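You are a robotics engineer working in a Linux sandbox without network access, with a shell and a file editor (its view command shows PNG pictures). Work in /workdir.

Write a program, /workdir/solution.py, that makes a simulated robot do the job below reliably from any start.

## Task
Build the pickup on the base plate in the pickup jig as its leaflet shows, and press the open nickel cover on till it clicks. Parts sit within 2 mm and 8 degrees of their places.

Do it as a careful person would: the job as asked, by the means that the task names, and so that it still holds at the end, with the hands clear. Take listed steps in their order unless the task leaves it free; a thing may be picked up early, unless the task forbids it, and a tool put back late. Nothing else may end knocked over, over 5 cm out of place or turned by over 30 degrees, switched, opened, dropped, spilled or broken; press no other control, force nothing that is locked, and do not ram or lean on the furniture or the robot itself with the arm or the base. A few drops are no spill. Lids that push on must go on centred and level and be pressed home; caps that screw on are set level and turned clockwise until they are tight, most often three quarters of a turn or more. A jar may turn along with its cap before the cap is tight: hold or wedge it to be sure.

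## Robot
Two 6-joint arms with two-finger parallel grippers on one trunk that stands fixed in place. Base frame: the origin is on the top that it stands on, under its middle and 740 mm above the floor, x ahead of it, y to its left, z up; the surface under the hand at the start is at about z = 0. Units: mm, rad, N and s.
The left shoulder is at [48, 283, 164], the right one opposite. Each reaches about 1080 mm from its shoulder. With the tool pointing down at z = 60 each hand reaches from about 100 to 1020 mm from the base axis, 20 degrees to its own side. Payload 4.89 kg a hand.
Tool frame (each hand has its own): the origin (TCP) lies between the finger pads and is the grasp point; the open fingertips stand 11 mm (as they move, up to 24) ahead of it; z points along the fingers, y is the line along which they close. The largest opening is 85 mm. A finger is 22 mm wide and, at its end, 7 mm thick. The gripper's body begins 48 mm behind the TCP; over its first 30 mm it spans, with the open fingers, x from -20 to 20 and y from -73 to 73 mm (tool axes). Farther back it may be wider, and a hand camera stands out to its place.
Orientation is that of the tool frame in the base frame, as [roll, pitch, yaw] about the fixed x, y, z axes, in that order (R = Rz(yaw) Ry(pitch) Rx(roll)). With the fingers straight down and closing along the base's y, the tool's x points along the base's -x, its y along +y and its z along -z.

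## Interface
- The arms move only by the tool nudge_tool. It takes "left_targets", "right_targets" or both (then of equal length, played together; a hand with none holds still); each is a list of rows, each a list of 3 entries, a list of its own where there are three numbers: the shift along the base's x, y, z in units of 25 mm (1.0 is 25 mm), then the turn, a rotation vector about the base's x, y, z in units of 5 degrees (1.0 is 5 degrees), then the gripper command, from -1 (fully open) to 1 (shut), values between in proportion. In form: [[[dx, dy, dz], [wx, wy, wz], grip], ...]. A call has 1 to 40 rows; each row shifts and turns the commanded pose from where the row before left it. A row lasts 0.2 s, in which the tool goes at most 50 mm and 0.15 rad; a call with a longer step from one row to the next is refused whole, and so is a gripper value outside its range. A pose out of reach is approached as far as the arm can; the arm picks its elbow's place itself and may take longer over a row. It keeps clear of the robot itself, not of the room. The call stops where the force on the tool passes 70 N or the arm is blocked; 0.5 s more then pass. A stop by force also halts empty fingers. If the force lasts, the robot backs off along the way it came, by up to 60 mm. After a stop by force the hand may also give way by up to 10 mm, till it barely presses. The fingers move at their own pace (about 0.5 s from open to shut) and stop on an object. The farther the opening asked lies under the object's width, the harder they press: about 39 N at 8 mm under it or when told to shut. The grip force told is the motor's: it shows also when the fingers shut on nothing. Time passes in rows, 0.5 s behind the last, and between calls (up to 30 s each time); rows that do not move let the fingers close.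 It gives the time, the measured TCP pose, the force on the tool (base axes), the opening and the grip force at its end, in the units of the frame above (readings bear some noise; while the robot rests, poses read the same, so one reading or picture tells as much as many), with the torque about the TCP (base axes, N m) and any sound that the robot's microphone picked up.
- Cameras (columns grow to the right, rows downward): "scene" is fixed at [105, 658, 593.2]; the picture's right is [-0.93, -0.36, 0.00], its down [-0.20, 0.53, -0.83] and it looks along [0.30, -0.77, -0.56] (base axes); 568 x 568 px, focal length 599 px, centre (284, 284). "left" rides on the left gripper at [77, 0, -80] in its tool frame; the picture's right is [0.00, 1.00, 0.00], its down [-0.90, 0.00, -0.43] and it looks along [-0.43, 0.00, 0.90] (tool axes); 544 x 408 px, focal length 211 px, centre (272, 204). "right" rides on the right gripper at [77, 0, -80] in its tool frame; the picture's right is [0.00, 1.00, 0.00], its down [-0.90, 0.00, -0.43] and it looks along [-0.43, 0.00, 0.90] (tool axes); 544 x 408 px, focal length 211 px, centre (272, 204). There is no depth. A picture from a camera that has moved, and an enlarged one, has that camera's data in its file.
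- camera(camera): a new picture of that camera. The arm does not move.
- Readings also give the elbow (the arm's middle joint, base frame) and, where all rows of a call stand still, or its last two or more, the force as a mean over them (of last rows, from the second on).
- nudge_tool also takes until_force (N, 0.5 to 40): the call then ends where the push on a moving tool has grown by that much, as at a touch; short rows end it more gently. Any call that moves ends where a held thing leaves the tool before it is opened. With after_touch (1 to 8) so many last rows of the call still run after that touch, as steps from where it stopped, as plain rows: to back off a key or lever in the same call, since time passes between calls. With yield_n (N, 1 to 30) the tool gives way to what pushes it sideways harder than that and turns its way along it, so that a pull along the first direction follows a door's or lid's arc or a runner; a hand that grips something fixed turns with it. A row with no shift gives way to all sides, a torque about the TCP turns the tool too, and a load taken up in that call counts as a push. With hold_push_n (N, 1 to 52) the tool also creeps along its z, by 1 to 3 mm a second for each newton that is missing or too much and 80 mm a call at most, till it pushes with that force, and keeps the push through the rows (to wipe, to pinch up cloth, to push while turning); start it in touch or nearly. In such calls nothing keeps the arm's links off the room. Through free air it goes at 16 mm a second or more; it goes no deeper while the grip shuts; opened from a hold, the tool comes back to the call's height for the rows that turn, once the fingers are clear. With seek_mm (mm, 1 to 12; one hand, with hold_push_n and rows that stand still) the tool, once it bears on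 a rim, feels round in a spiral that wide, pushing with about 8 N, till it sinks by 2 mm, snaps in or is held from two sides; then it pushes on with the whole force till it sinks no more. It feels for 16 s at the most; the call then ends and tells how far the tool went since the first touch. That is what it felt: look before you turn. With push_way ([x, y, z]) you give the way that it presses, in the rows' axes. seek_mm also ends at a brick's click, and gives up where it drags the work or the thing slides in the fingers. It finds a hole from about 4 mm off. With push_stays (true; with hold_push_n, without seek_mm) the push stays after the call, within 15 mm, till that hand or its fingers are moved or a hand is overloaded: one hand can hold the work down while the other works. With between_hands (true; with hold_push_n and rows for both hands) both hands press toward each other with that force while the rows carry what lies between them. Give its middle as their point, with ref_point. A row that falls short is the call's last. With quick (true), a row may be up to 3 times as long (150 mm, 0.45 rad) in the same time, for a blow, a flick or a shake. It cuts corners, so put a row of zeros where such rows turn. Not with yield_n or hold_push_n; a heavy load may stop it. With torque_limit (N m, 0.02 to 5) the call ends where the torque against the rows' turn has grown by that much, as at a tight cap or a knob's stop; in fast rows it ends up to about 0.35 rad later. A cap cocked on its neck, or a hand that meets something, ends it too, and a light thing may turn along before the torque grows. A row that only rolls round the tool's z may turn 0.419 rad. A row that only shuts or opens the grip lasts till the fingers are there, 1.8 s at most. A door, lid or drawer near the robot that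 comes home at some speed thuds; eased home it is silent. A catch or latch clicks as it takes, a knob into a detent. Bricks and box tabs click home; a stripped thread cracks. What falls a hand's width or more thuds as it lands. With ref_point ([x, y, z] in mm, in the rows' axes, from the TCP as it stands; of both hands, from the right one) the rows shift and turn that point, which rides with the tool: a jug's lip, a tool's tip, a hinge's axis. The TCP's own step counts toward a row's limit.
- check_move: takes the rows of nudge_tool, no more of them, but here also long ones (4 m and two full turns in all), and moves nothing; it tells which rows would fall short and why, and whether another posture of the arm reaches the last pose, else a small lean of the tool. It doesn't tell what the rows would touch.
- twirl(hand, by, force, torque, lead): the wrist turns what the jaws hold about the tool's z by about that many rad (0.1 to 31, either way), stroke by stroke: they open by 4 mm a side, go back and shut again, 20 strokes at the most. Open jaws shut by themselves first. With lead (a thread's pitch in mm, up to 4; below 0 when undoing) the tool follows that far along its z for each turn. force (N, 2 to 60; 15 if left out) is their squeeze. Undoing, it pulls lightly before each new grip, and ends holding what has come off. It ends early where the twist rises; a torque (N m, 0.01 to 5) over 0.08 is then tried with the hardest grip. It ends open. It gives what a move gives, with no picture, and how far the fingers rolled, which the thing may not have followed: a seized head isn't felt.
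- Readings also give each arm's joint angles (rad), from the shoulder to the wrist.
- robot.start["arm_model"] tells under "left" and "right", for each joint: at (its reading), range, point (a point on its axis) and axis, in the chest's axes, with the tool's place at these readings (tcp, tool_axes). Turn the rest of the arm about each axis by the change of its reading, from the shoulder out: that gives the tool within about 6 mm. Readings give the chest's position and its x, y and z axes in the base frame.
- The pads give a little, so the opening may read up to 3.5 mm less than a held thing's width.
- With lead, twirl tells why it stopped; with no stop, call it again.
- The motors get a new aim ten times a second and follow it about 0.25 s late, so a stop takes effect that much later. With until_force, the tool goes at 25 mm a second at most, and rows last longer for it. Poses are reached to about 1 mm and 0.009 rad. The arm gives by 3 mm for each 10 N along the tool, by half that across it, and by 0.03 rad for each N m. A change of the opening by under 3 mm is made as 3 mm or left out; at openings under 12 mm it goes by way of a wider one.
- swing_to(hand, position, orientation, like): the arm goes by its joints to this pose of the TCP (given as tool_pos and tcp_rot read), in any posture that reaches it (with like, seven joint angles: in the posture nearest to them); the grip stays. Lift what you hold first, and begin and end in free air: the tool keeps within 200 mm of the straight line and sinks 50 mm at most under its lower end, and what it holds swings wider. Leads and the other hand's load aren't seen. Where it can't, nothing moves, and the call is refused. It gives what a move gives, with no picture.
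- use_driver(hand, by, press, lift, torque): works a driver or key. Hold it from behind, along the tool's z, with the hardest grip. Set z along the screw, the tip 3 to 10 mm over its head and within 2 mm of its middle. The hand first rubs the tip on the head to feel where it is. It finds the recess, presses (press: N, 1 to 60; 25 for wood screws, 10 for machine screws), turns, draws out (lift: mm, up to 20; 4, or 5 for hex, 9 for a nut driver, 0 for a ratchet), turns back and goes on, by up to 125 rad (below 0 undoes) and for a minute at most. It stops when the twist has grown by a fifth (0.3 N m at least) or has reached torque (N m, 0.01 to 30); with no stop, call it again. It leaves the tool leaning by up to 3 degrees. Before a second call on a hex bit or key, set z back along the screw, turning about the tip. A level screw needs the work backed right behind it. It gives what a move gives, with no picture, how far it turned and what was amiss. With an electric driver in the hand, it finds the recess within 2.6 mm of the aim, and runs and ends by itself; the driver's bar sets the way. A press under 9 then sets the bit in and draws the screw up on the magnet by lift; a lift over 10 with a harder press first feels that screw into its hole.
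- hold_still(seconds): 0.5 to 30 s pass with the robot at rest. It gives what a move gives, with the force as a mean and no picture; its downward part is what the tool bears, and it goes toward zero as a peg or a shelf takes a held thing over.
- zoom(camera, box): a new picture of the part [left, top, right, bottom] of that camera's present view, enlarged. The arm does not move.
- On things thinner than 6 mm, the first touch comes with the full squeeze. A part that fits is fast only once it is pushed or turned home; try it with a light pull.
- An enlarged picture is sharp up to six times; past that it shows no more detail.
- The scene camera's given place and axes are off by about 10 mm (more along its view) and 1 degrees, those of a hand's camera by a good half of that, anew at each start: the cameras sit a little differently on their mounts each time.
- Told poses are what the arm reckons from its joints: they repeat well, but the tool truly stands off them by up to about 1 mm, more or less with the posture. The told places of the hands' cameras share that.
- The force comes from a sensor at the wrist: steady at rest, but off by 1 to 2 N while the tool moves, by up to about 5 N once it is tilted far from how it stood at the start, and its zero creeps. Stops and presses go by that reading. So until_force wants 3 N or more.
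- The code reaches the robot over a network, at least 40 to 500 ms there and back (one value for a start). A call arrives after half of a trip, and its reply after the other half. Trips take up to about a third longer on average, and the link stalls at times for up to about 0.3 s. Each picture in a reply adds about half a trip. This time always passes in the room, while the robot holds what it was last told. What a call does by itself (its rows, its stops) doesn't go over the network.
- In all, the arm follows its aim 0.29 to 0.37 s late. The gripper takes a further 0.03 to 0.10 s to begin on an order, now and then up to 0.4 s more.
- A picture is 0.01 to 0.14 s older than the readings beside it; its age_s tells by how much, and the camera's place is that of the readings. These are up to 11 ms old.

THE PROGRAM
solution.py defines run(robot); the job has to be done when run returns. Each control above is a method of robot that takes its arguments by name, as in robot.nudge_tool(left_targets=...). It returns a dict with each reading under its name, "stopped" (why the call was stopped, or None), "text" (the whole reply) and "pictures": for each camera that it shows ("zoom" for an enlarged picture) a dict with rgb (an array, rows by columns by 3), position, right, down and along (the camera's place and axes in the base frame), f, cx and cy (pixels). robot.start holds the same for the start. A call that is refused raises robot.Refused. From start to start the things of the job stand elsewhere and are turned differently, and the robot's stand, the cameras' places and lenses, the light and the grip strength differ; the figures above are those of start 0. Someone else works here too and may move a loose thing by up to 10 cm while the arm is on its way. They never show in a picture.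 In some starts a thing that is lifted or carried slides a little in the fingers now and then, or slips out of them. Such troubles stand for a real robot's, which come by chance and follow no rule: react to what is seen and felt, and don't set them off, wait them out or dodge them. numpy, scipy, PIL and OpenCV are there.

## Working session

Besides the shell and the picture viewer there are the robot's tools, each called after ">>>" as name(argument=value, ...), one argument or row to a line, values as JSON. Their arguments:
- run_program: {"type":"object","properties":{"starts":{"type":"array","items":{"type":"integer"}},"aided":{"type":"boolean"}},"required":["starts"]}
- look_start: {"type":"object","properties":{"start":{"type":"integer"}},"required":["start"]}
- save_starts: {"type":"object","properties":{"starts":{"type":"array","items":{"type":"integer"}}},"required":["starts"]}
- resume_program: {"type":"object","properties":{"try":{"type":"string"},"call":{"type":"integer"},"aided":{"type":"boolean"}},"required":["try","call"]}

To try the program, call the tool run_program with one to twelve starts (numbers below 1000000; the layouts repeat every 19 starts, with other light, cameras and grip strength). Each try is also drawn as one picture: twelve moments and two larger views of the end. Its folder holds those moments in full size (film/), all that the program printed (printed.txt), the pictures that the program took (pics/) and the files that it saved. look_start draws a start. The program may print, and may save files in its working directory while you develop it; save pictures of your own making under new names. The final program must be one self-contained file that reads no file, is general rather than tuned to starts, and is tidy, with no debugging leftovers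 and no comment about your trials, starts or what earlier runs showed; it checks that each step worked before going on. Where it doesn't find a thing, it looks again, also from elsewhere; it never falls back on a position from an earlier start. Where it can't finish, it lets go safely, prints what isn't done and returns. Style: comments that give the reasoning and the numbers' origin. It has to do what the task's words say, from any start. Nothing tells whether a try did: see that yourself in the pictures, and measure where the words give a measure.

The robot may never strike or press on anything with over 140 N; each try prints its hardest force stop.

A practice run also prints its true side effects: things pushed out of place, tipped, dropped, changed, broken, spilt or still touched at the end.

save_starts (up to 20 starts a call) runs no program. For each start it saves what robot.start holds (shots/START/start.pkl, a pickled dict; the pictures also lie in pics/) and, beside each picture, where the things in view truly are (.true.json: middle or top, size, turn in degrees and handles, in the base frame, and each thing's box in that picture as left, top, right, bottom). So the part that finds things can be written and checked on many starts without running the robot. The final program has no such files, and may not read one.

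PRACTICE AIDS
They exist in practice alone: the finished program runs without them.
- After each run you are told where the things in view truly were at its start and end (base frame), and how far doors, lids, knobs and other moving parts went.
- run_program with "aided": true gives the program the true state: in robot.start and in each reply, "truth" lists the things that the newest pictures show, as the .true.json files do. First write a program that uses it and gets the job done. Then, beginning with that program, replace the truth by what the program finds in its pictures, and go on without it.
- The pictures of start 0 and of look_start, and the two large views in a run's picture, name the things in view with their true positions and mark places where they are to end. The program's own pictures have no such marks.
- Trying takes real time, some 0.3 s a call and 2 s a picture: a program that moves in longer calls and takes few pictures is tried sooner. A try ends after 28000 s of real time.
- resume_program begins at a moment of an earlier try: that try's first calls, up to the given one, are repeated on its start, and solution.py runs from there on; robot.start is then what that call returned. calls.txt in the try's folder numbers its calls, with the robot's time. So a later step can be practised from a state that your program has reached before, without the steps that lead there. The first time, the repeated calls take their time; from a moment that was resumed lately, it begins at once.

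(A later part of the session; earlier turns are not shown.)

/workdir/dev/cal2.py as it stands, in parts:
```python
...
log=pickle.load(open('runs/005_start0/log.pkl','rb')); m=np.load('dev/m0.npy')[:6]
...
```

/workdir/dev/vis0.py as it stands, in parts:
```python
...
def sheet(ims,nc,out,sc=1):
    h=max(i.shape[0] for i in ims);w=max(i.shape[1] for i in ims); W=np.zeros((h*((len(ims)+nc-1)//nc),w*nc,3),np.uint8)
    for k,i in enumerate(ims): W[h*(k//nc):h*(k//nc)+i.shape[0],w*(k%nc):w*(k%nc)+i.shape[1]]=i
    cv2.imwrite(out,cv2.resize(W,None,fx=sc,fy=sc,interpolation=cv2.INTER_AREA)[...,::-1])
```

```bash
cd /workdir; cat dev/vis0.py; cat dev/mech.py
```

```text
import numpy as np, cv2, pickle
from scipy.spatial.transform import Rotation as Rot
np.set_printoptions(precision=3,suppress=True,linewidth=200)
class View:
    def __init__(s,pic):
        s.rgb=np.asarray(pic['rgb']); s.c=np.array(pic['position'],float)
        A=np.array([pic['right'],pic['down'],pic['along']],float).T
        U,_,Vt=np.linalg.svd(A); s.A=U@Vt
        s.f,s.cx,s.cy=pic['f'],pic['cx'],pic['cy']
        s.img=cv2.GaussianBlur(np.sqrt(s.rgb.astype(np.float32)+8),(0,0),0.7)
    def cam(s,m):
        return s.c+s.A@m[:3], s.A@Rot.from_rotvec(m[3:6]).as_matrix()
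    def proj(s,P,m):
        c,A=s.cam(m); q=(P-c)@A; xy=q[:,:2]/q[:,2:]
        if len(m)>6: xy=xy*(1+m[6]+m[7]*(xy**2).sum(1,keepdims=True))
        return xy*s.f+[s.cx-.5,s.cy-.5]
def seg(a,b,step=1.5,trim=1.):
    a,b=np.array(a,float),np.array(b,float); L=np.linalg.norm(b-a); n=step if isinstance(step,int) else max(2,int(L/step))
    t=np.linspace(trim/L,1-trim/L,n)[:,None]; return np.c_[a+t*(b-a),np.tile((b-a)/L,(n,1))]
def arc(c,r,n=16,a0=0,a1=2*np.pi):
    a=a0+(np.arange(n)+.5)/n*(a1-a0); return np.c_[c[0]+r*np.cos(a),c[1]+r*np.sin(a),np.full(n,c[2]),-np.sin(a),np.cos(a),np.zeros(n)]
def rect(a,b,z,trim=1.,n=(20,36)):
    return np.r_[seg([-a,-b,z],[a,-b,z],n[0],trim),seg([a,-b,z],[a,b,z],n[1],trim),seg([a,b,z],[-a,b,z],n[0],trim),seg([-a,b,z],[-a,-b,z],n[1],trim)]
def cylsides(c,r,z0,z1,eye,n=6):
    d=np.array([c[0]-eye[0],c[1]-eye[1]]); d/=np.linalg.norm(d); s=np.array([-d[1],d[0]])*r
    return np.r_[seg([c[0]+s[0],c[1]+s[1],z0],[c[0]+s[0],c[1]+s[1],z1],n,.3),seg([c[0]-s[0],c[1]-s[1],z1],[c[0]-s[0],c[1]-s[1],z0],n,.3)]
def edges(v,uv,nrm,reach):
    t=np.arange(-reach-2,reach+2.01,.5); tan=np.c_[-nrm[:,1],nrm[:,0]]
    prof=0
    for k in (-1.5,0,1.5):
        g=(uv[:,None]+t[None,:,None]*nrm[:,None]+k*tan[:,None]).astype(np.float32)
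        prof=prof+cv2.remap(v.img,g[...,0],g[...,1],cv2.INTER_LINEAR,borderMode=cv2.BORDER_REPLICATE)/3
    d=np.linalg.norm(prof[:,2:]-prof[:,:-2],axis=2); t=t[1:-1]
    pk=(d[:,1:-1]>=d[:,:-2])&(d[:,1:-1]>d[:,2:])
    sc=np.where(pk,np.sqrt(d[:,1:-1])*np.exp(-.5*(t[1:-1]/reach)**2),0)
    i=sc.argmax(1)+1; r=np.arange(len(uv)); a,b,c=d[r,i-1],d[r,i],d[r,i+1]
    off=t[i]+.25*(a-c)/np.minimum(a-2*b+c,-1e-6)
    h,w=v.img.shape[:2]; ok=(uv[:,0]>3)&(uv[:,0]<w-4)&(uv[:,1]>3)&(uv[:,1]<h-4)&(sc.max(1)>0)
    return off,np.where(ok,np.clip((b-.12)/.3,0,1),0)
def refine(model,x,sig,views,reaches=(10,6,4,3,2,2),x0=None):
    x=np.array(x,float); x0=x.copy() if x0 is None else np.array(x0); sig=np.array(sig,float); free=np.nonzero(sig>0)[0]
    def pr(x,v):
        E,m=model(x,v); return v.proj(E[:,:3],m)
    for reach in reaches:
        J=[];R=[];W=[]
        for v in views:
            E,m=model(x,v); uv=v.proj(E[:,:3],m); t=v.proj(E[:,:3]+.05*E[:,3:],m)-uv; t/=np.linalg.norm(t,axis=1,keepdims=True)+1e-12
            n=np.c_[t[:,1],-t[:,0]]; off,w=edges(v,uv,n,reach)
            Jv=[]
            for i in free:
                y=x.copy(); y[i]+=sig[i]*1e-3; Jv.append(((pr(y,v)-uv)*n).sum(1)*1e3)
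            J.append(np.array(Jv).T);R.append(off);W.append(w)
        J=np.vstack(J);R=np.concatenate(R);W=np.concatenate(W); d=np.zeros(len(free)); pri=(x-x0)[free]/sig[free]
        for it in range(8):
            r=R-J@d; w=W/(1+(r/max(.5,reach/4))**2)**2
            Hm=(J.T*w)@J+np.eye(len(free)); d=np.linalg.solve(Hm,(J.T*w)@R-pri)
        x[free]+=d*sig[free]
    r=R-J@d; sd=np.zeros(len(x)); sd[free]=np.sqrt(np.diag(np.linalg.inv(Hm)))*sig[free]
    return x,sd,r,W
def draw(model,x,v,sc=2):
    im=cv2.resize(v.rgb,None,fx=sc,fy=sc,interpolation=cv2.INTER_CUBIC).copy(); E,m=model(x,v)
    for u in v.proj(E[:,:3],m): cv2.circle(im,tuple(np.round(((u+.5)*sc-.5)*8).astype(int)),8,(0,255,255),-1,cv2.LINE_AA,3)
    return im
def place(E,p,R): return np.c_[E[:,:3]@R.T+p,E[:,3:]@R.T]
def Rz(a): return Rot.from_euler('z',a).as_matrix()
def sheet(ims,nc,out,sc=1):
    h=max(i.shape[0] for i in ims);w=max(i.shape[1] for i in ims); W=np.zeros((h*((len(ims)+nc-1)//nc),w*nc,3),np.uint8)
    for k,i in enumerate(ims): W[h*(k//nc):h*(k//nc)+i.shape[0],w*(k%nc):w*(k%nc)+i.shape[1]]=i
    cv2.imwrite(out,cv2.resize(W,None,fx=sc,fy=sc,interpolation=cv2.INTER_AREA)[...,::-1])
MOUNT=np.array([-6.27,2.34,-2.03,-.00204,-.00167,.00317])
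DOWN=np.diag([-1.,1.,-1.])
def pose(yaw,t=0): return Rz(np.radians(yaw))@DOWN@Rot.from_euler('y',-t,degrees=True).as_matrix()
def tip(w): return 24.2-57+np.sqrt(57**2-(w/2-5.5)**2)
NOM=np.array([[0,-.9023,-.431],[1,0,0],[0,-.431,.9023]])
def rrect(a,b,r,z,n=3,nn=(20,36)):
    E=[rect(a,b,z,r+.3,nn)]
    for k,(i,j) in enumerate(((1,1),(-1,1),(-1,-1),(1,-1))): E.append(arc([i*(a-r),j*(b-r),z],r,n,k*np.pi/2,(k+1)*np.pi/2))
    return np.vstack(E)
SH=dict(coil=lambda e:np.vstack([rrect(8.95,34.4,8.3,0,6,(2,24))]+[arc([0,(k-2.5)*10.12,0],2.72) for k in range(6)]+[arc([0,s*30.86,0],1.56,10) for s in (-1,1)]),
 cover=lambda e:np.r_[rrect(20.2,36.7,4.2,0),rrect(15.7,32.6,2.1,0)],magnet=lambda e:rect(6.2,31.3,0,.7,(6,30)),spacer=lambda e:rect(4.1,27.2,0,.7,(6,30)),
 slug=lambda e:np.r_[arc([0,0,0],1.66,16),cylsides([0,0],2.45,-12.5,-1.5,e,12)],
 plate=lambda e:np.vstack([rect(20.9,36.8,0)]+[cylsides([a*9.12,b*30.86],1.165,1.5,9,e,10) for a in (-1,1) for b in (-1,1)]))
class Arm:
    def __init__(s,robot,side):
        s.robot=robot;s.side=side;s.r=robot.start;s.ap=s.p;s.aR=s.R;s.g=-1.;s.n=0;s.log=[]
    @property
    def p(s): return np.array(s.r[s.side+'_tool_pos'],float)
    @property
    def R(s): return Rot.from_euler('xyz',s.r[s.side+'_tcp_rot']).as_matrix()
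    @property
    def w(s): return s.r[s.side+'_gripper_width']
    @property
    def F(s): return np.array(s.r[s.side+'_wrist_force'])
    def rows(s,rows,**k):
        s.r=s.robot.nudge_tool(**{s.side+'_targets':rows},**k)
        ex={k:v for k,v in s.r.items() if not k.startswith(('left','right','chest')) and k not in('text','time','pictures','stopped','truth')}
        ex={k:v for k,v in ex.items() if not k.startswith('stopped in')}
        if ex: print('      extra',ex)
    def go(s,*ps,R=None,step=35,**k):
        rows=[]
        for p in ps:
            d=np.array(p,float)-s.ap; w=np.zeros(3) if R is None else Rot.from_matrix(R@s.aR.T).as_rotvec()
            n=int(max(1,np.ceil(np.linalg.norm(d)/step),np.ceil(np.linalg.norm(w)/0.14)))
            rows+=[[list(d/n/25),list(np.degrees(w)/n/5),s.g]]*n+[[[0,0,0],[0,0,0],s.g]]
            s.ap=np.array(p,float); s.aR=s.aR if R is None else R
        s.rows(rows,**k)
        if np.linalg.norm(s.p-s.ap)>1.5 or s.r['stopped']: print('   go err',s.p-s.ap,s.r['stopped'])
        s.ap=s.p+np.clip(s.ap-s.p,-.55,.55)*.8
    def fine(s,p,R,pt=None,tol=.2):
        p=np.array(p,float); s.go(p,R=R); out=[]
        for i in range(4):
            e=p-s.p; out.append(e[:2])
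            if np.linalg.norm(e[:2])<.6 and abs(e[2])<.7: break
            s.go(s.ap+e*.8)
        if pt is not None:
          T=p+R@pt
          for i in range(3):
            e=T-(s.p+s.R@pt); out.append(e[:2])
            if np.linalg.norm(e[:2])<tol: break
            w=np.array([e[1],-e[0],0])/pt[2]; s.go(s.ap,R=Rot.from_rotvec(w).as_matrix()@s.aR)
          out.append((T-(s.p+s.R@pt))[:2])
        print('   fine',np.array(out).round(2).tolist(),Rot.from_matrix(s.R@R.T).as_rotvec()*1000)
    def grip(s,w):
        s.g=float(np.clip(1-w/42.5,-1,1)); s.rows([[[0,0,0],[0,0,0],s.g]]); s.r[s.side+'_gripper_force']>3 and print('   grip',round(w,1),s.w,s.r[s.side+'_gripper_force'],s.F)
    def touch(s,d,force=4,step=.7):
        n=int(np.ceil(d/step)); z0=s.p[2]; p0=s.p; s.rows([[[0,0,-d/n/25],[0,0,0],s.g]]*n,until_force=force)
        s.ap=s.ap.copy(); s.ap[2]=s.p[2]
        print('   touch',d,'went',round(z0-s.p[2],2),s.p,'lat',(s.p-p0)[:2],s.F,(s.r['stopped'] or '')[:18]); return s.r['stopped']
    def look(s,P,size,tag=''):
        A=s.R@NOM; c=s.p+s.R@[77,0,-80.]+A@MOUNT[:3]; q=A.T@(np.array(P)-c); f=211.3
        u,v=272+f*q[0]/q[2],204+f*q[1]/q[2]; w=max(272/6,size/2*f/q[2]); h=w*.75
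        u=np.clip(u,w,544-w);v=np.clip(v,h,408-h)
        z=s.robot.zoom(camera=s.side,box=[u-w,v-h,u+w,v+h])['pictures']['zoom']; s.log.append((tag,z,s.p,s.R,s.w)); return View(z)
    def fit(s,v,shape,p,R,sig,reaches=(14,10,6,4,3,2),tag=''):
        def model(x,v):
            Q=R@Rot.from_rotvec(x[3:]).as_matrix(); return place(SH[shape](Q.T@(v.cam(MOUNT)[0]-x[:3])),x[:3],Q),MOUNT
        x,sd,r,W=refine(model,np.r_[p,0,0,0],sig,[v],reaches); s.n+=1
        cv2.imwrite(f'fit{s.n:03d}_{shape}.png',draw(model,x,v,1)[...,::-1])
        print('  fit',s.n,tag,shape,x[:3],'d',x[:3]-p,x[3:]*1000,'inl %.2f'%np.mean((np.abs(r)<1)*W)); return x[:3],R@Rot.from_rotvec(x[3:]).as_matrix()
yawof=lambda R:np.degrees(np.arctan2(-R[0,1],R[1,1]))
FLAT=[2,2,0,0,0,.05]
def run(robot):
  h=Arm(robot,'right')
  try:
    h.go([334,0,220]); h.go([334,0,75],R=pose(0))
    J,JR=h.fit(h.look([334,0,26],110),'plate',np.array([334.3,.5,26]),np.eye(3),FLAT,(6,4,3,2)); jy=yawof(JR)
    def pick(shape,p,yaw,tyaw,w,depth,xoff=0,extra=8):
        h.go([*h.ap[:2],90]); h.go([p[0],p[1],p[2]+50],R=pose(yaw+tyaw)); h.grip(min(85,w+extra) if w>20 else 50)
        P,Q=h.fit(h.look(p,100 if shape!='slug' else 30),shape,np.array(p,float),Rz(np.radians(yaw)),FLAT if shape!='slug' else [2,2,0,0,0,0])
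        if w<20: h.grip(w+extra)
        R=pose(yawof(Q)+tyaw); t=P-R@[xoff,0,0]+[0,0,tip(w-1)-depth]
        h.fine(t+[0,0,depth+1],R); h.go([*h.ap[:2],t[2]],step=3); print('   at',h.p-t,h.F); h.grip(max(0,w-9))
        loc=h.R.T@(P-h.p),h.R.T@Q; h.go(h.ap+[0,0,6],h.ap+[0,0,45],step=8); print('   lifted',h.w,h.F)
        return loc
    def hover(shape,loc,T,Q,gap,sig,size=100):
        R=Q@loc[1].T; R=pose(yawof(R)); h.go([*h.ap[:2],90]); p=T-R@loc[0]; h.go([p[0],p[1],90],p+[0,0,gap],R=R)
        v=h.look(h.p+h.R@loc[0]-[0,0,6],size,'held'); P,Q2=h.fit(v,shape,h.p+h.R@loc[0],h.R@loc[1],sig,tag='held')
        return v,(h.R.T@(P-h.p),h.R.T@Q2)
    def align(loc,T,Q,gap,H=None):
        R=pose(yawof(Q@loc[1].T)); pt=None if H is None else loc[0]+loc[1]@[0,0,-H]; h.fine(T-R@loc[0]+[0,0,gap] if H is None else T-R@pt+[0,0,gap-H],R,pt)
    def away(w,shape,T,Q,size=100):
        h.grip(w); h.go(h.ap+[0,0,8],h.ap+[0,0,30],step=6); h.grip(70); h.go([334,0,75],R=pose(0)); return h.fit(h.look(T,size),shape,T,Q,[2,2,.5,0,0,.05],(8,6,4,3,2),tag='placed')
    # magnet
    loc=pick('magnet',[305,158.5,18],-2,90,12.3,3.3); T=J+[0,0,4]
    v,loc=hover('magnet',loc,T,JR,13,[.7,1,.2,.02,.01,.02]); align(loc,T,JR,5); h.touch(8); away(20,'magnet',T,JR)
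    for p,sg in (([277,150,18],-1),([361,150,18],1)):
        loc=pick('spacer',p,0,0,54.3,4.6,xoff=sg*10); T=J+JR@[sg*12.6,0,4]
        v,loc=hover('spacer',loc,T,JR,13,[.7,.7,.2,.01,.05,.02]); align(loc,T,JR,12); h.touch(15); away(59,'spacer',T,JR)
    def probe(loc,T,H,offs,gap,d):
        R=pose(jy if H>12 else yawof(JR@loc[1].T)); pt=loc[0]+loc[1]@[0,0,-H]
        for o in offs:
            t=T-R@pt+[o[0],o[1],gap-H]; h.go(t+[0,0,1],t,R=R,step=3); z0=h.p[2]; e0=h.p+h.R@pt-T
            h.rows([[[0,0,-.5/25],[0,0,0],h.g]]*int(d*2),until_force=5); e=h.p+h.R@pt-T
            print('   probe',o,'e0',e0[:2].round(2),'e1',e[:2].round(2),'bottom',round(e[2]+H,2),h.F,'STOP' if h.r['stopped'] else ''); h.ap[2]=h.p[2]
            h.go([*h.ap[:2],z0],step=3)
    offs=[(0,0)]+[(r*a,r*b) for r in (.6,1.1,1.6) for a,b in ((1,0),(0,1),(-1,0),(0,-1))]
    for p,yaw,sg in (([204.6,-14.6,11],-11.3,1),([453.1,-199.3,11],89,-1)):
        if sg<0:
            h.go([*h.ap[:2],90]); h.go([453,-199,61],R=pose(89)); v=h.look(p,60); u=v.proj(np.array([[453,-194.,11]]),MOUNT)[0].astype(int); print(v.rgb[u[1],u[0]])
            if v.rgb[u[1],u[0]][1]<160: p,yaw=[369.2,-251.3,11],102
        loc=pick('coil',p,yaw,0,68.6,9.5); T=J+JR@[sg*9.12,0,15]
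        v,loc=hover('coil',loc,T,JR,14,[1,1,1,.02,.05,.02])
        if sg>0:
            probe(loc,T+[0,0,7],11,offs,1.5,5); v,loc=hover('coil',loc,T,JR,14,[1,1,1,.02,.05,.02])
        align(loc,T,JR,9); h.touch(12,6); C,CR=away(74,'coil',T,JR)
    for k,p in enumerate(([267.5,-34.4,14.2],[249.5,25.5,14.2],[438.5,-124.5,14.2],[306.5,235.5,14.2],[167.5,-98.5,14.2])):
        loc=pick('slug',p,0,0,4.9,5.5,xoff=6); T=C+CR@[0,(k-2.5)*10.12,14.2]; loc=(loc[0]*[1,0,1],loc[1])
        v,_=hover('slug',loc,T,JR,5,[1,1,0,0,0,0],40)
        if k in (1,2): probe(loc,T,14.2,offs,1.5,5)
        align(loc,T,JR,1.5); h.look(T-[0,0,10],40); h.touch(6,5); h.look(T-[0,0,12],40)
        h.grip(12); h.go(h.ap+[0,0,20],step=6); h.look(C,60)
    h.go([334,0,75],R=pose(0)); h.grip(70); h.look(C,90)
  finally:
    pickle.dump(h.log,open('log.pkl','wb')); print(' '*2500)
```

View /workdir/start0/pics/000_scene.png

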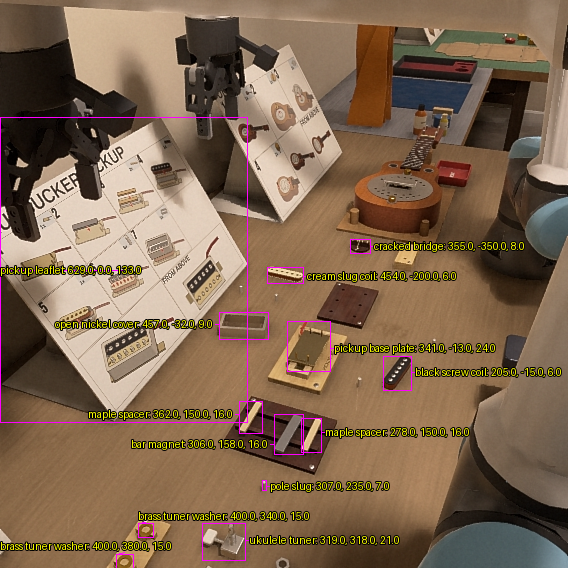

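```bash
cd /workdir; cat tools_ls.py; python tools_ls.py | head -120; ls shots/0 shots/0/pics; cat dev/mont.py
```

```text
import json,glob,pickle
for s in range(19):
    d={}
    for c in ('scene','left','right'):
        for t in json.load(open(f'shots/{s}/pics/000_{c}.true.json'))['things']:
            d[(t['name'],tuple(t['centre']))]=t
    st=pickle.load(open(f'shots/{s}/start.pkl','rb'))
    print('---',s, st['left_tool_pos'],st['right_tool_pos'], st['pictures']['scene']['position'],st['chest position'] if 'chest position' in st else '')
    for k,t in sorted(d.items()):
        if any(w in k[0] for w in ('magnet','spacer','coil','slug','cover','pickup')):
            print('   ',k[0],t['centre'],t['size'],t['yaw'])
print(st.keys())
print(st['text'])
print(st['arm_model'])
--- 0 [503.9, 245.9, 336.6] [539.7, -152.3, 292.5] [105.  658.  593.2] [0.0, 0.2, 164.1]
    bar magnet [306.0, 158.0, 16.0] [62.0, 12.0, 4.0] -92.0
    black screw coil [205.0, -15.0, 6.0] [68.0, 18.0, 11.0] -102.0
    cream slug coil [454.0, -200.0, 6.0] [68.0, 18.0, 11.0] -1.0
    maple spacer [278.0, 150.0, 16.0] [54.0, 8.0, 4.0] -90.0
    maple spacer [362.0, 150.0, 16.0] [54.0, 8.0, 4.0] -90.0
    open nickel cover [457.0, -32.0, 9.0] [73.0, 40.0, 17.0] 16.0
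    pickup base plate [341.0, -13.0, 24.0] [115.0, 53.0, 25.0] -90.0
    pickup leaflet [629.0, 0.0, 133.0] [420.0, 193.0, 265.0] -90.0
    pole slug [307.0, 235.0, 7.0] [5.0, 5.0, 14.0] 97.0
--- 1 [206.5, 927.7, 294.6] [472.5, 43.0, 289.4] [  29.9  739.7 1065.5] [-0.1, 0.0, 163.9]
    bar magnet [329.0, 648.0, 16.0] [62.0, 12.0, 4.0] -97.0
    black screw coil [236.0, 492.0, 6.0] [68.0, 18.0, 11.0] 24.0
    cover plate [320.0, -20.0, 66.0] [166.0, 136.0, 22.0] -90.0
    cream slug coil [296.0, 742.0, 6.0] [68.0, 18.0, 11.0] -109.0
    maple spacer [278.0, 650.0, 16.0] [54.0, 8.0, 4.0] -90.0
    maple spacer [362.0, 650.0, 16.0] [54.0, 8.0, 4.0] -90.0
    open nickel cover [401.0, 746.0, 9.0] [73.0, 40.0, 17.0] -169.0
--- 2 [510.6, 234.1, 300.8] [533.9, -172.1, 289.6] [118.3 450.2 849.9] [-0.1, 0.0, 164.0]
    bar magnet [327.0, 156.0, 16.0] [62.0, 12.0, 4.0] -91.0
    black screw coil [178.0, -225.0, 6.0] [68.0, 18.0, 11.0] -91.0
    cream slug coil [200.0, -128.0, 6.0] [68.0, 18.0, 11.0] 24.0
    maple spacer [282.0, 151.0, 16.0] [54.0, 8.0, 4.0] -91.0
    maple spacer [362.0, 150.0, 16.0] [54.0, 8.0, 4.0] -90.0
    open nickel cover [460.0, -135.0, 9.0] [73.0, 40.0, 17.0] 89.0
    pickup base plate [341.0, -13.0, 24.0] [115.0, 53.0, 25.0] -90.0
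    pickup leaflet [614.0, 61.0, 133.0] [420.0, 193.0, 265.0] -86.0
--- 3 [630.2, 366.4, 256.8] [509.9, -233.9, 296.3] [  60.3 -122.   989.5] [0.1, 0.1, 164.0]
    bar magnet [279.0, 205.0, 16.0] [62.0, 12.0, 4.0] -90.0
    black screw coil [146.0, 123.0, 6.0] [68.0, 18.0, 11.0] -80.0
    cream slug coil [426.0, 158.0, 6.0] [68.0, 18.0, 11.0] 102.0
    maple spacer [228.0, 200.0, 16.0] [54.0, 8.0, 4.0] -90.0
    maple spacer [312.0, 200.0, 16.0] [54.0, 8.0, 4.0] -90.0
    open nickel cover [152.0, -81.0, 9.0] [73.0, 40.0, 17.0] 63.0
    pickup leaflet [578.0, 84.0, 133.0] [420.0, 193.0, 265.0] -91.0
    pole slug [371.0, 150.0, 7.0] [5.0, 5.0, 14.0] -53.0
    pole slug [408.0, 103.0, 7.0] [5.0, 5.0, 14.0] 62.0
--- 4 [533.9, 172.5, 330.7] [568.1, -270.6, 339.9] [ -8.6 655.6 699.3] [-0.1, 0.2, 164.1]
    bar magnet [320.0, 250.0, 16.0] [62.0, 12.0, 4.0] -90.0
    black screw coil [208.0, -7.0, 6.0] [68.0, 18.0, 11.0] 85.0
    cover plate [320.0, -420.0, 66.0] [166.0, 136.0, 22.0] -90.0
    cream slug coil [414.0, -42.0, 6.0] [68.0, 18.0, 11.0] -130.0
    maple spacer [278.0, 250.0, 16.0] [54.0, 8.0, 4.0] -90.0
    maple spacer [360.0, 249.0, 16.0] [54.0, 8.0, 4.0] -86.0
    open nickel cover [451.0, 147.0, 9.0] [73.0, 40.0, 17.0] 107.0
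    pickup base plate [341.0, 87.0, 24.0] [115.0, 53.0, 25.0] -90.0
    pickup leaflet [623.0, 120.0, 133.0] [420.0, 193.0, 265.0] -91.0
--- 5 [545.6, 131.7, 265.9] [479.0, -292.3, 359.2] [   4.3 -666.6  733.3] [0.3, -0.1, 164.1]
    bar magnet [315.0, 45.0, 16.0] [62.0, 12.0, 4.0] -91.0
    black screw coil [175.0, -70.0, 6.0] [68.0, 18.0, 11.0] -73.0
    cream slug coil [191.0, -1.0, 6.0] [68.0, 18.0, 11.0] -165.0
    maple spacer [278.0, 50.0, 16.0] [54.0, 8.0, 4.0] -90.0
    maple spacer [354.0, 52.0, 16.0] [54.0, 8.0, 4.0] -89.0
    open nickel cover [434.0, -197.0, 9.0] [73.0, 40.0, 17.0] 46.0
    pickup leaflet [623.0, 19.0, 133.0] [420.0, 193.0, 265.0] -91.0
    pole slug [219.0, -41.0, 7.0] [5.0, 5.0, 14.0] -66.0
    pole slug [224.0, -78.0, 7.0] [5.0, 5.0, 14.0] 74.0
    pole slug [264.0, -137.0, 7.0] [5.0, 5.0, 14.0] -144.0
    pole slug [396.0, -320.0, 7.0] [5.0, 5.0, 14.0] -172.0
    pole slug [423.0, -10.0, 7.0] [5.0, 5.0, 14.0] -131.0
    pole slug [494.0, -139.0, 7.0] [5.0, 5.0, 14.0] 163.0
--- 6 [595.8, 296.1, 268.6] [576.4, -194.0, 315.7] [ 116.8  186.8 1016.4] [0.0, 0.0, 163.9]
    bar magnet [325.0, 153.0, 16.0] [62.0, 12.0, 4.0] -90.0
    black screw coil [450.0, -4.0, 6.0] [68.0, 18.0, 11.0] 78.0
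    cream slug coil [227.0, 54.0, 6.0] [68.0, 18.0, 11.0] -55.0
    maple spacer [284.0, 150.0, 16.0] [54.0, 8.0, 4.0] -91.0
    maple spacer [362.0, 150.0, 16.0] [54.0, 8.0, 4.0] -90.0
    open nickel cover [416.0, -229.0, 9.0] [73.0, 40.0, 17.0] 80.0
    pickup leaflet [629.0, 0.0, 133.0] [420.0, 193.0, 265.0] -90.0
    pole slug [475.0, 75.0, 7.0] [5.0, 5.0, 14.0] 6.0
--- 7 [637.2, 180.5, 278.2] [505.3, -392.6, 343.8] [-8.2700e+01 -6.0000e-01  1.0371e+03] [-0.2, -0.1, 164.0]
    bar magnet [273.0, 99.0, 16.0] [62.0, 12.0, 4.0] -81.0
    black screw coil [399.0, -35.0, 6.0] [68.0, 18.0, 11.0] -109.0
    cover plate [270.0, -570.0, 66.0] [166.0, 136.0, 22.0] -90.0
    cream slug coil [127.0, -129.0, 6.0] [68.0, 18.0, 11.0] 11.0
    maple spacer [228.0, 100.0, 16.0] [54.0, 8.0, 4.0] -90.0
    maple spacer [312.0, 100.0, 16.0] [54.0, 8.0, 4.0] -90.0
    open nickel cover [160.0, 27.0, 9.0] [73.0, 40.0, 17.0] 12.0
    pickup leaflet [579.0, -50.0, 133.0] [420.0, 193.0, 265.0] -90.0
--- 8 [530.7, 181.8, 343.7] [509.2, -309.8, 264.0] [ -327.4 -1141.9  1172.2] [0.1, 0.0, 164.1]
    bar magnet [307.0, 52.0, 16.0] [62.0, 12.0, 4.0] -90.0
    black screw coil [473.0, -241.0, 6.0] [68.0, 18.0, 11.0] -133.0
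    cream slug coil [460.0, -30.0, 6.0] [68.0, 18.0, 11.0] 147.0
    maple spacer [278.0, 50.0, 16.0] [54.0, 8.0, 4.0] -90.0
    maple spacer [362.0, 50.0, 16.0] [54.0, 8.0, 4.0] -90.0
    open nickel cover [446.0, -113.0, 9.0] [73.0, 40.0, 17.0] 67.0
    pickup base plate [341.0, -113.0, 24.0] [115.0, 53.0, 25.0] -90.0
    pickup leaflet [629.0, -100.0, 133.0] [420.0, 193.0, 265.0] -90.0
    pole slug [373.0, 2.0, 6.0] [5.0, 5.0, 14.0] -61.0
    pole slug [389.0, -200.0, 7.0] [5.0, 5.0, 14.0] 69.0
    pole slug [402.0, 13.0, 7.0] [5.0, 5.0, 14.0] 135.0
--- 9 [515.8, 413.3, 310.3] [546.0, -127.0, 311.7] [  63.    57.1 1060.1] [0.0, 0.1, 164.2]
    bar magnet [270.0, 200.0, 16.0] [62.0, 12.0, 4.0] -90.0
    black screw coil [392.0, 205.0, 6.0] [68.0, 18.0, 11.0] 176.0
    cream slug coil [97.0, 78.0, 6.0] [68.0, 18.0, 11.0] 132.0
    maple spacer [228.0, 200.0, 16.0] [54.0, 8.0, 4.0] -90.0
    maple spacer [312.0, 200.0, 16.0] [54.0, 8.0, 4.0] -90.0
    open nickel cover [293.0, 310.0, 9.0] [73.0, 40.0, 17.0] -8.0
    pickup leaflet [579.0, 50.0, 133.0] [420.0, 193.0, 265.0] -90.0
    pole slug [370.0, 104.0, 7.0] [5.0, 5.0, 14.0] 176.0
    pole slug [433.0, -7.0, 7.0] [5.0, 5.0, 14.0] -136.0
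    pole slug [449.0, 222.0, 7.0] [5.0, 5.0, 14.0] -137.0
--- 10 [495.5, 263.4, 327.0] [594.7, -239.7, 334.9] [-66.7  47.8 998. ] [-0.2, 0.2, 164.1]
    bar magnet [307.0, 144.0, 16.0] [62.0, 12.0, 4.0] -84.0
    black screw coil [460.0, 198.0, 6.0] [68.0, 18.0, 11.0] 129.0
    cream slug coil [251.0, 2.0, 6.0] [68.0, 18.0, 11.0] 109.0
    maple spacer [278.0, 150.0, 16.0] [54.0, 8.0, 4.0] -90.0
    maple spacer [362.0, 150.0, 16.0] [54.0, 8.0, 4.0] -90.0
    open nickel cover [170.0, -212.0, 9.0] [73.0, 40.0, 17.0] -35.0
    pickup leaflet [613.0, -21.0, 133.0] [420.0, 193.0, 265.0] -90.0
    pole slug [431.0, 96.0, 7.0] [5.0, 5.0, 14.0] 16.0
--- 11 [606.5, 301.9, 295.0] [516.7, -219.1, 326.0] [  24.7  177.6 1029.8] [0.1, 0.0, 164.0]
    bar magnet [313.0, 156.0, 16.0] [62.0, 12.0, 4.0] -87.0
    black screw coil [214.0, -184.0, 6.0] [68.0, 18.0, 11.0] -157.0
    cover plate [320.0, -520.0, 66.0] [166.0, 136.0, 22.0] -90.0
    cream slug coil [503.0, 1.0, 6.0] [68.0, 18.0, 11.0] 92.0
    maple spacer [278.0, 150.0, 16.0] [54.0, 8.0, 4.0] -90.0
    maple spacer [362.0, 150.0, 16.0] [54.0, 8.0, 4.0] -90.0
    open nickel cover [234.0, 20.0, 9.0] [73.0, 40.0, 17.0] 80.0
    pickup base plate [341.0, -13.0, 24.0] [115.0, 53.0, 25.0] -90.0
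shots/0:
pics
start.pkl

shots/0/pics:
000_left.json
000_left.png
000_left.true.json
000_right.json
000_right.png
000_right.true.json
000_scene.json
000_scene.png
000_scene.true.json
import sys
from PIL import Image
out,nc,sc=sys.argv[1],int(sys.argv[2]),float(sys.argv[3]); fs=sys.argv[4:]
ims=[Image.open(f).convert('RGB') for f in fs]
w=max(i.width for i in ims);h=max(i.height for i in ims)
W=Image.new('RGB',(w*nc,h*((len(ims)+nc-1)//nc)))
for s,i in enumerate(ims): W.paste(i,(w*(s%nc),h*(s//nc)))
W.resize((int(W.width*sc),int(W.height*sc)),Image.LANCZOS).save(out)
```

```bash
cd /workdir; python tools_ls.py | tail -n +121 | grep -v "spacer\|cover plate" | cut -c1-400 | head -80; python dev/mont.py pics/a.png 5 0.7 $(for s in $(seq 0 18); do echo shots/$s/pics/000_scene.png; done)
```

```text
    pickup leaflet [629.0, 0.0, 133.0] [420.0, 193.0, 265.0] -90.0
    pole slug [405.0, -69.0, 7.0] [5.0, 5.0, 14.0] -49.0
    pole slug [445.0, -75.0, 7.0] [5.0, 5.0, 14.0] -87.0
--- 12 [663.6, 359.3, 301.2] [649.5, -339.4, 284.8] [  33.4  147.9 1091.8] [-0.0, 0.2, 164.0]
    bar magnet [312.0, 141.0, 16.0] [62.0, 12.0, 4.0] -90.0
    black screw coil [184.0, 65.0, 6.0] [68.0, 18.0, 11.0] 148.0
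    cream slug coil [230.0, 173.0, 6.0] [68.0, 18.0, 11.0] 78.0
    open nickel cover [447.0, 183.0, 9.0] [73.0, 40.0, 17.0] 115.0
    pickup leaflet [629.0, 0.0, 133.0] [420.0, 193.0, 265.0] -90.0
    pole slug [505.0, -160.0, 7.0] [5.0, 5.0, 14.0] -142.0
--- 13 [516.1, 220.6, 336.4] [529.6, -184.9, 355.0] [ 10.6 610.7 572.1] [-0.1, 0.1, 164.1]
    bar magnet [310.0, 42.0, 16.0] [62.0, 12.0, 4.0] -94.0
    black screw coil [199.0, -197.0, 6.0] [68.0, 18.0, 11.0] 85.0
    cream slug coil [440.0, -26.0, 6.0] [68.0, 18.0, 11.0] -123.0
    open nickel cover [436.0, -266.0, 9.0] [73.0, 40.0, 17.0] 98.0
    pickup leaflet [629.0, -100.0, 133.0] [420.0, 193.0, 265.0] -90.0
    pole slug [238.0, -179.0, 7.0] [5.0, 5.0, 14.0] 41.0
    pole slug [394.0, -30.0, 7.0] [5.0, 5.0, 14.0] 11.0
    pole slug [401.0, -106.0, 7.0] [5.0, 5.0, 14.0] 96.0
    pole slug [423.0, -199.0, 7.0] [5.0, 5.0, 14.0] -180.0
    pole slug [429.0, 97.0, 7.0] [5.0, 5.0, 14.0] -114.0
    pole slug [493.0, 53.0, 7.0] [5.0, 5.0, 14.0] -53.0
--- 14 [556.7, 69.7, 341.1] [593.9, -442.8, 360.9] [  35.1   12.6 1106. ] [-0.0, -0.0, 164.0]
    bar magnet [313.0, 152.0, 16.0] [62.0, 12.0, 4.0] -79.0
    black screw coil [185.0, 97.0, 6.0] [68.0, 18.0, 11.0] -173.0
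    cream slug coil [251.0, -110.0, 6.0] [68.0, 18.0, 11.0] 62.0
    open nickel cover [473.0, -242.0, 9.0] [73.0, 40.0, 17.0] -76.0
    pickup base plate [341.0, -13.0, 24.0] [115.0, 53.0, 25.0] -90.0
    pickup leaflet [613.0, 88.0, 133.0] [420.0, 193.0, 265.0] -85.0
    pole slug [403.0, -213.0, 7.0] [5.0, 5.0, 14.0] -161.0
--- 15 [552.4, 266.7, 323.4] [530.6, -184.0, 290.0] [-137.8 -936.4  822.1] [0.0, -0.1, 163.9]
    bar magnet [322.0, 155.0, 16.0] [62.0, 12.0, 4.0] -90.0
    black screw coil [328.0, -263.0, 6.0] [68.0, 18.0, 11.0] 146.0
    cream slug coil [405.0, 27.0, 6.0] [68.0, 18.0, 11.0] -83.0
    open nickel cover [449.0, -63.0, 9.0] [73.0, 40.0, 17.0] 41.0
    pickup base plate [341.0, -13.0, 24.0] [115.0, 53.0, 25.0] -90.0
    pickup leaflet [624.0, -86.0, 133.0] [420.0, 193.0, 265.0] -91.0
    pole slug [390.0, -80.0, 7.0] [5.0, 5.0, 14.0] 90.0
--- 16 [655.6, 452.1, 276.2] [545.4, -130.8, 343.4] [ 136.6 -389.1  917. ] [0.0, -0.3, 164.2]
    bar magnet [322.0, 155.0, 16.0] [62.0, 12.0, 4.0] -86.0
    black screw coil [216.0, -101.0, 6.0] [68.0, 18.0, 11.0] 44.0
    cream slug coil [233.0, 83.0, 6.0] [68.0, 18.0, 11.0] 91.0
    open nickel cover [438.0, 58.0, 9.0] [73.0, 40.0, 17.0] 171.0
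    pickup base plate [341.0, -13.0, 24.0] [115.0, 53.0, 25.0] -90.0
    pickup leaflet [629.0, 0.0, 133.0] [420.0, 193.0, 265.0] -90.0
    pole slug [461.0, 109.0, 7.0] [5.0, 5.0, 14.0] -17.0
--- 17 [490.3, 272.9, 314.8] [522.1, -204.6, 280.7] [ 74.6 134.9 956.2] [0.0, -0.0, 164.1]
    bar magnet [260.0, 104.0, 16.0] [62.0, 12.0, 4.0] -90.0
    black screw coil [397.0, -122.0, 6.0] [68.0, 18.0, 11.0] -66.0
    cream slug coil [382.0, 25.0, 6.0] [68.0, 18.0, 11.0] 91.0
    open nickel cover [144.0, 23.0, 9.0] [73.0, 40.0, 17.0] 62.0
    pickup base plate [291.0, -63.0, 24.0] [115.0, 53.0, 25.0] -90.0
    pickup leaflet [568.0, -47.0, 133.0] [420.0, 193.0, 265.0] -88.0
    pole slug [419.0, -35.0, 7.0] [5.0, 5.0, 14.0] 166.0
--- 18 [543.8, 138.6, 343.6] [616.7, -391.9, 345.9] [  66.2   96.3 1005.4] [0.1, -0.1, 164.1]
    bar magnet [327.0, 47.0, 16.0] [62.0, 12.0, 4.0] -79.0
    black screw coil [241.0, -98.0, 6.0] [68.0, 18.0, 11.0] 21.0
    cream slug coil [478.0, -16.0, 6.0] [68.0, 18.0, 11.0] -151.0
    open nickel cover [488.0, -145.0, 9.0] [73.0, 40.0, 17.0] -78.0
    pickup leaflet [629.0, -100.0, 133.0] [420.0, 193.0, 265.0] -90.0
    pole slug [400.0, -211.0, 7.0] [5.0, 5.0, 14.0] -148.0
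    pole slug [400.0, -23.0, 7.0] [5.0, 5.0, 14.0] -73.0
    pole slug [406.0, -78.0, 7.0] [5.0, 5.0, 14.0] 116.0
dict_keys(['stopped', 'text', 'time', 'left_tool_pos', 'left_tcp_rot', 'left_wrist_force', 'left_ft_torque', 'left_gripper_width', 'left_gripper_force', 'left_joint angles', 'left_elbow', 'right_tool_pos', 'right_tcp_rot', 'right_wrist_force', 'right_ft_torque', 'right_gripper_width', 'right_gripper_force', 'right_joint angles', 'right_elbow', 'chest position', 'chest axes', 'pictures', 'arm_model
time: 0.0
left_tool_pos: [543.8, 138.6, 343.6]
left_tcp_rot: [3.141, 0.0, 3.142]
left_wrist_force: [0.0, 0.0, 0.0]
left_ft_torque: [0.0, 0.0, 0.0]
left_gripper_width: 85.0
left_gripper_force: 0.0
left_joint angles: [0.284, 0.12, 0.0, 1.45, 1.571, 1.569, 0.286]
left_elbow: [107.2, 399.1, 586.1]
right_tool_pos: [616.7, -391.9, 345.9]
right_tcp_rot: [-3.142, 0.0, -3.141]
right_wrist_force: [0.0, 0.0, 0.0]
right_ft_torque: [0.0, 0.0, 0.0]
right_gripper_width: 85.0
right_gripper_force: 0.2
right_joint angles: [-0.192, 0.115, 0.0, 1.452, 1.567, 1.571, -0.192]
```

View /workdir/pics/a.png

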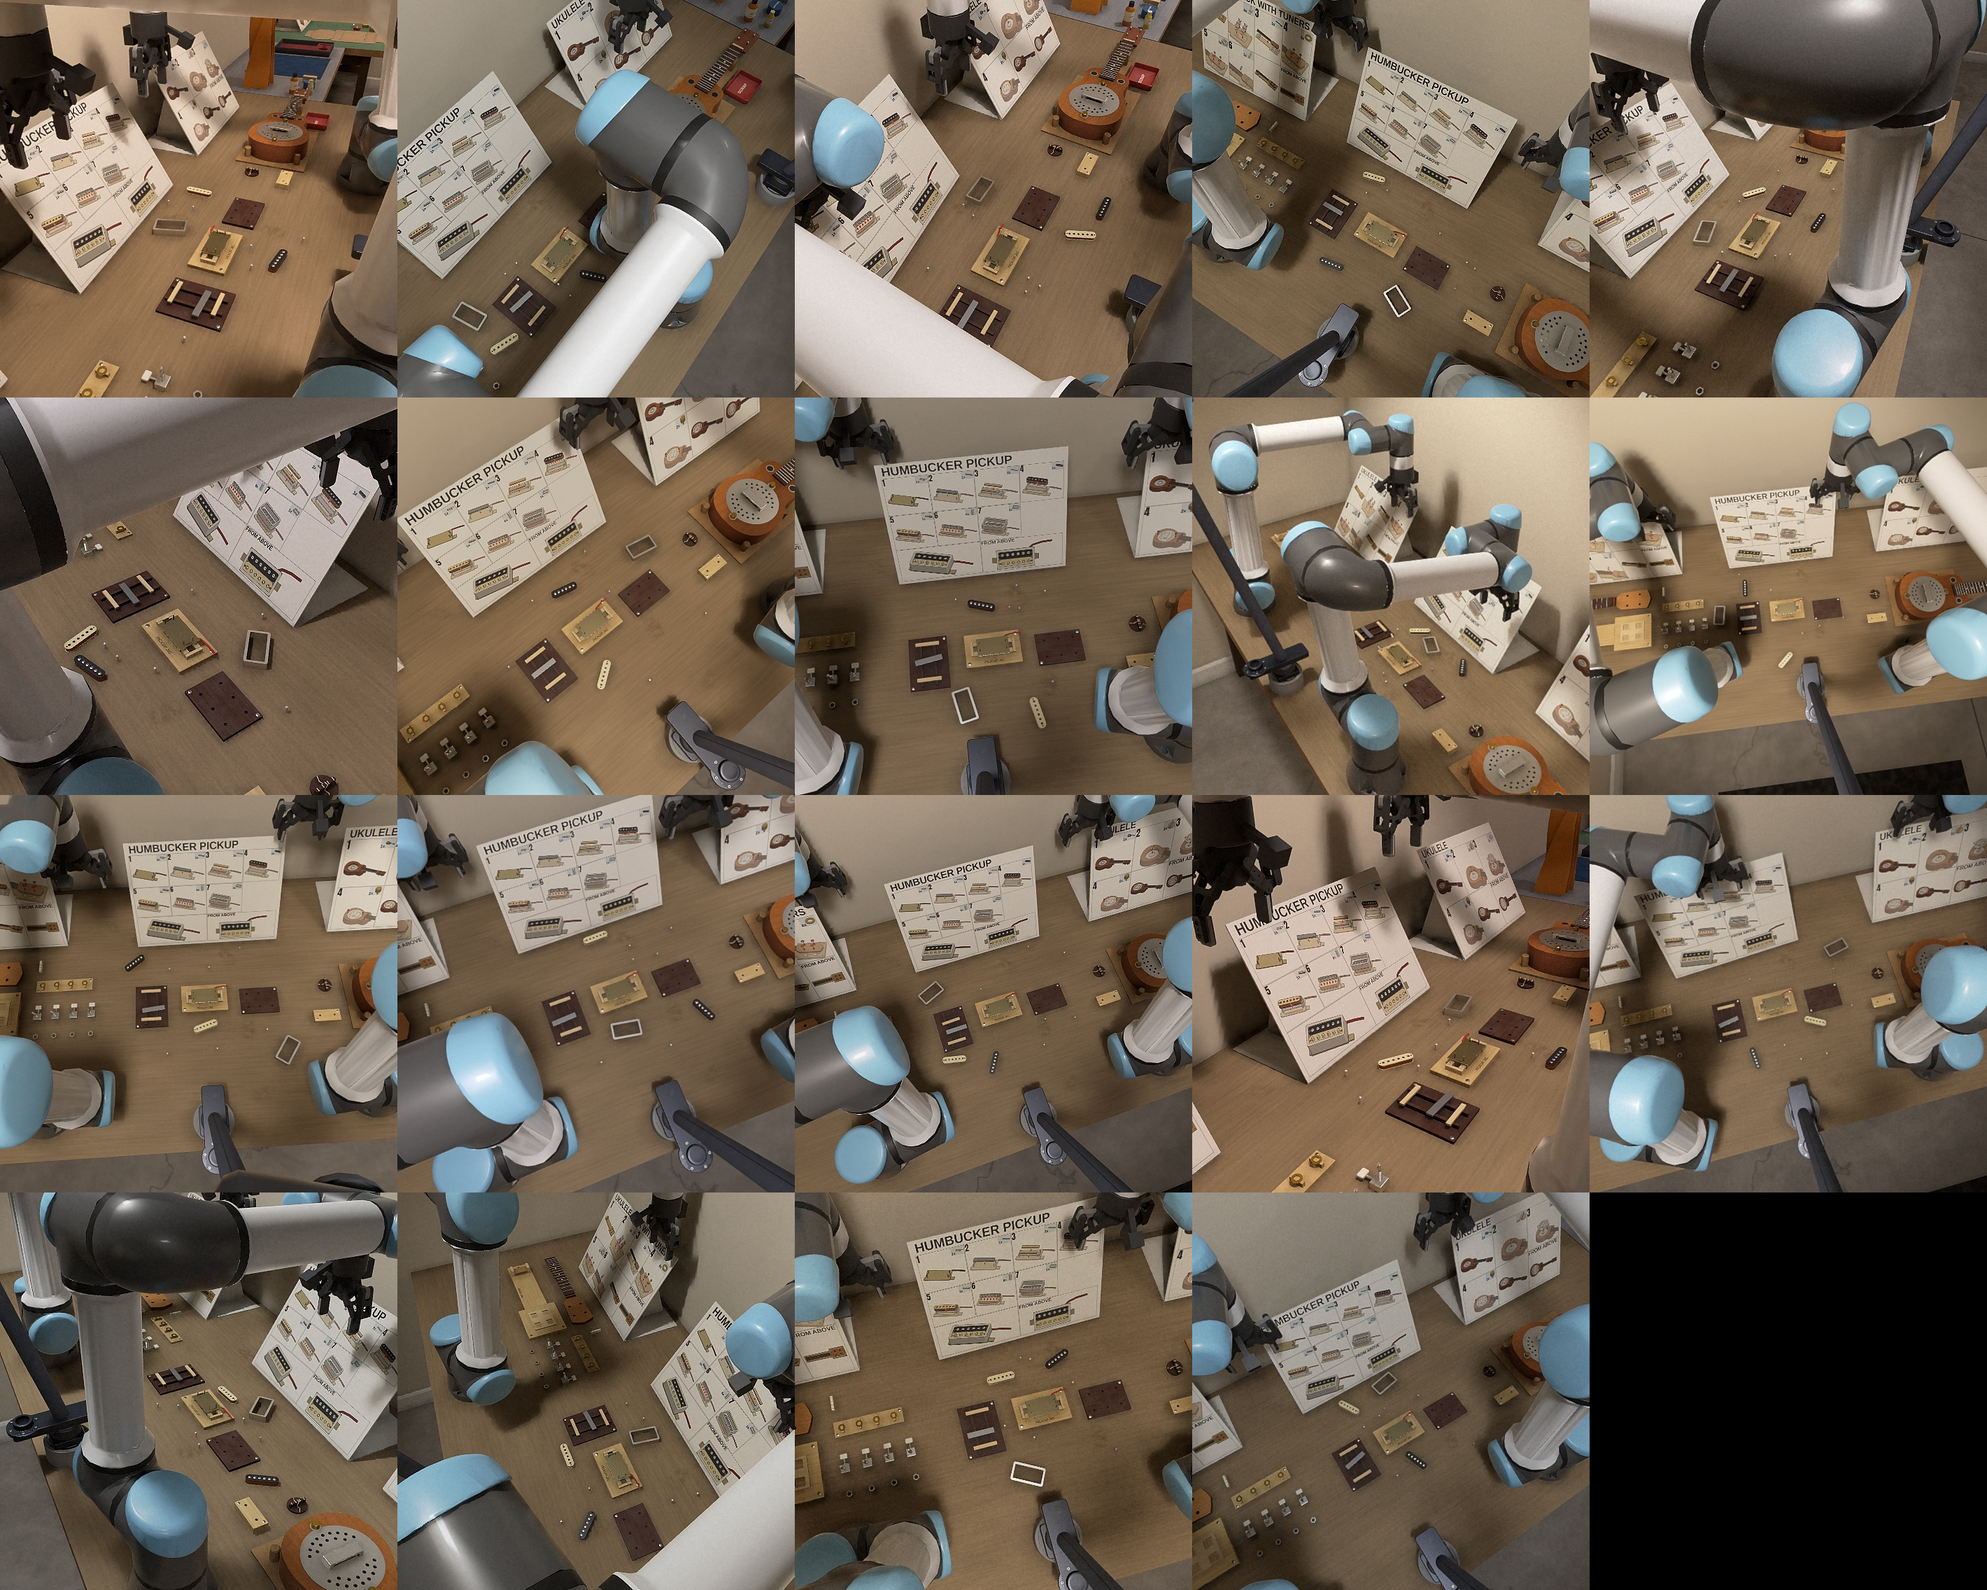

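```bash
cd /workdir; cat > /tmp/a.py <<'E'
import sys; sys.path.insert(0,'dev')
from vis0 import *
L=pickle.load(open('runs/005_start0/log.pkl','rb'))
print([(i,l[0]) for i,l in enumerate(L)])
sheet([np.asarray(l[1]['rgb']) for l in L[15:31]],4,'pics/a.png',.9)
L=pickle.load(open('runs/011_start0/log.pkl','rb'))
print([(i,l[0]) for i,l in enumerate(L)])
E
python /tmp/a.py
```

```text
[(0, 'jig'), (1, 'jig'), (2, 'jig'), (3, 'jig'), (4, 'jig'), (5, 'jig'), (6, 'jig'), (7, 'jig'), (8, 'jig'), (9, 'jig'), (10, 'jig'), (11, 'jig'), (12, 'jig'), (13, 'jig'), (14, 'jig'), (15, 'black'), (16, 'black'), (17, 'black'), (18, 'black'), (19, 'cream'), (20, 'cream'), (21, 'cream'), (22, 'cream'), (23, 'cover'), (24, 'cover'), (25, 'cover'), (26, 'cover'), (27, 'rack'), (28, 'rack'), (29, 'rack'), (30, 'rack'), (31, 'slug'), (32, 'slug'), (33, 'slug'), (34, 'slug')]
[(0, ''), (1, ''), (2, 'held'), (3, ''), (4, ''), (5, 'held'), (6, ''), (7, ''), (8, 'held'), (9, ''), (10, ''), (11, 'held'), (12, 'held'), (13, ''), (14, ''), (15, ''), (16, 'held'), (17, ''), (18, ''), (19, 'held'), (20, ''), (21, ''), (22, ''), (23, ''), (24, 'held'), (25, ''), (26, ''), (27, ''), (28, ''), (29, 'held'), (30, ''), (31, ''), (32, ''), (33, ''), (34, 'held'), (35, ''), (36, ''), (37, ''), (38, ''), (39, 'held'), (40, ''), (41, ''), (42, ''), (43, '')]
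```

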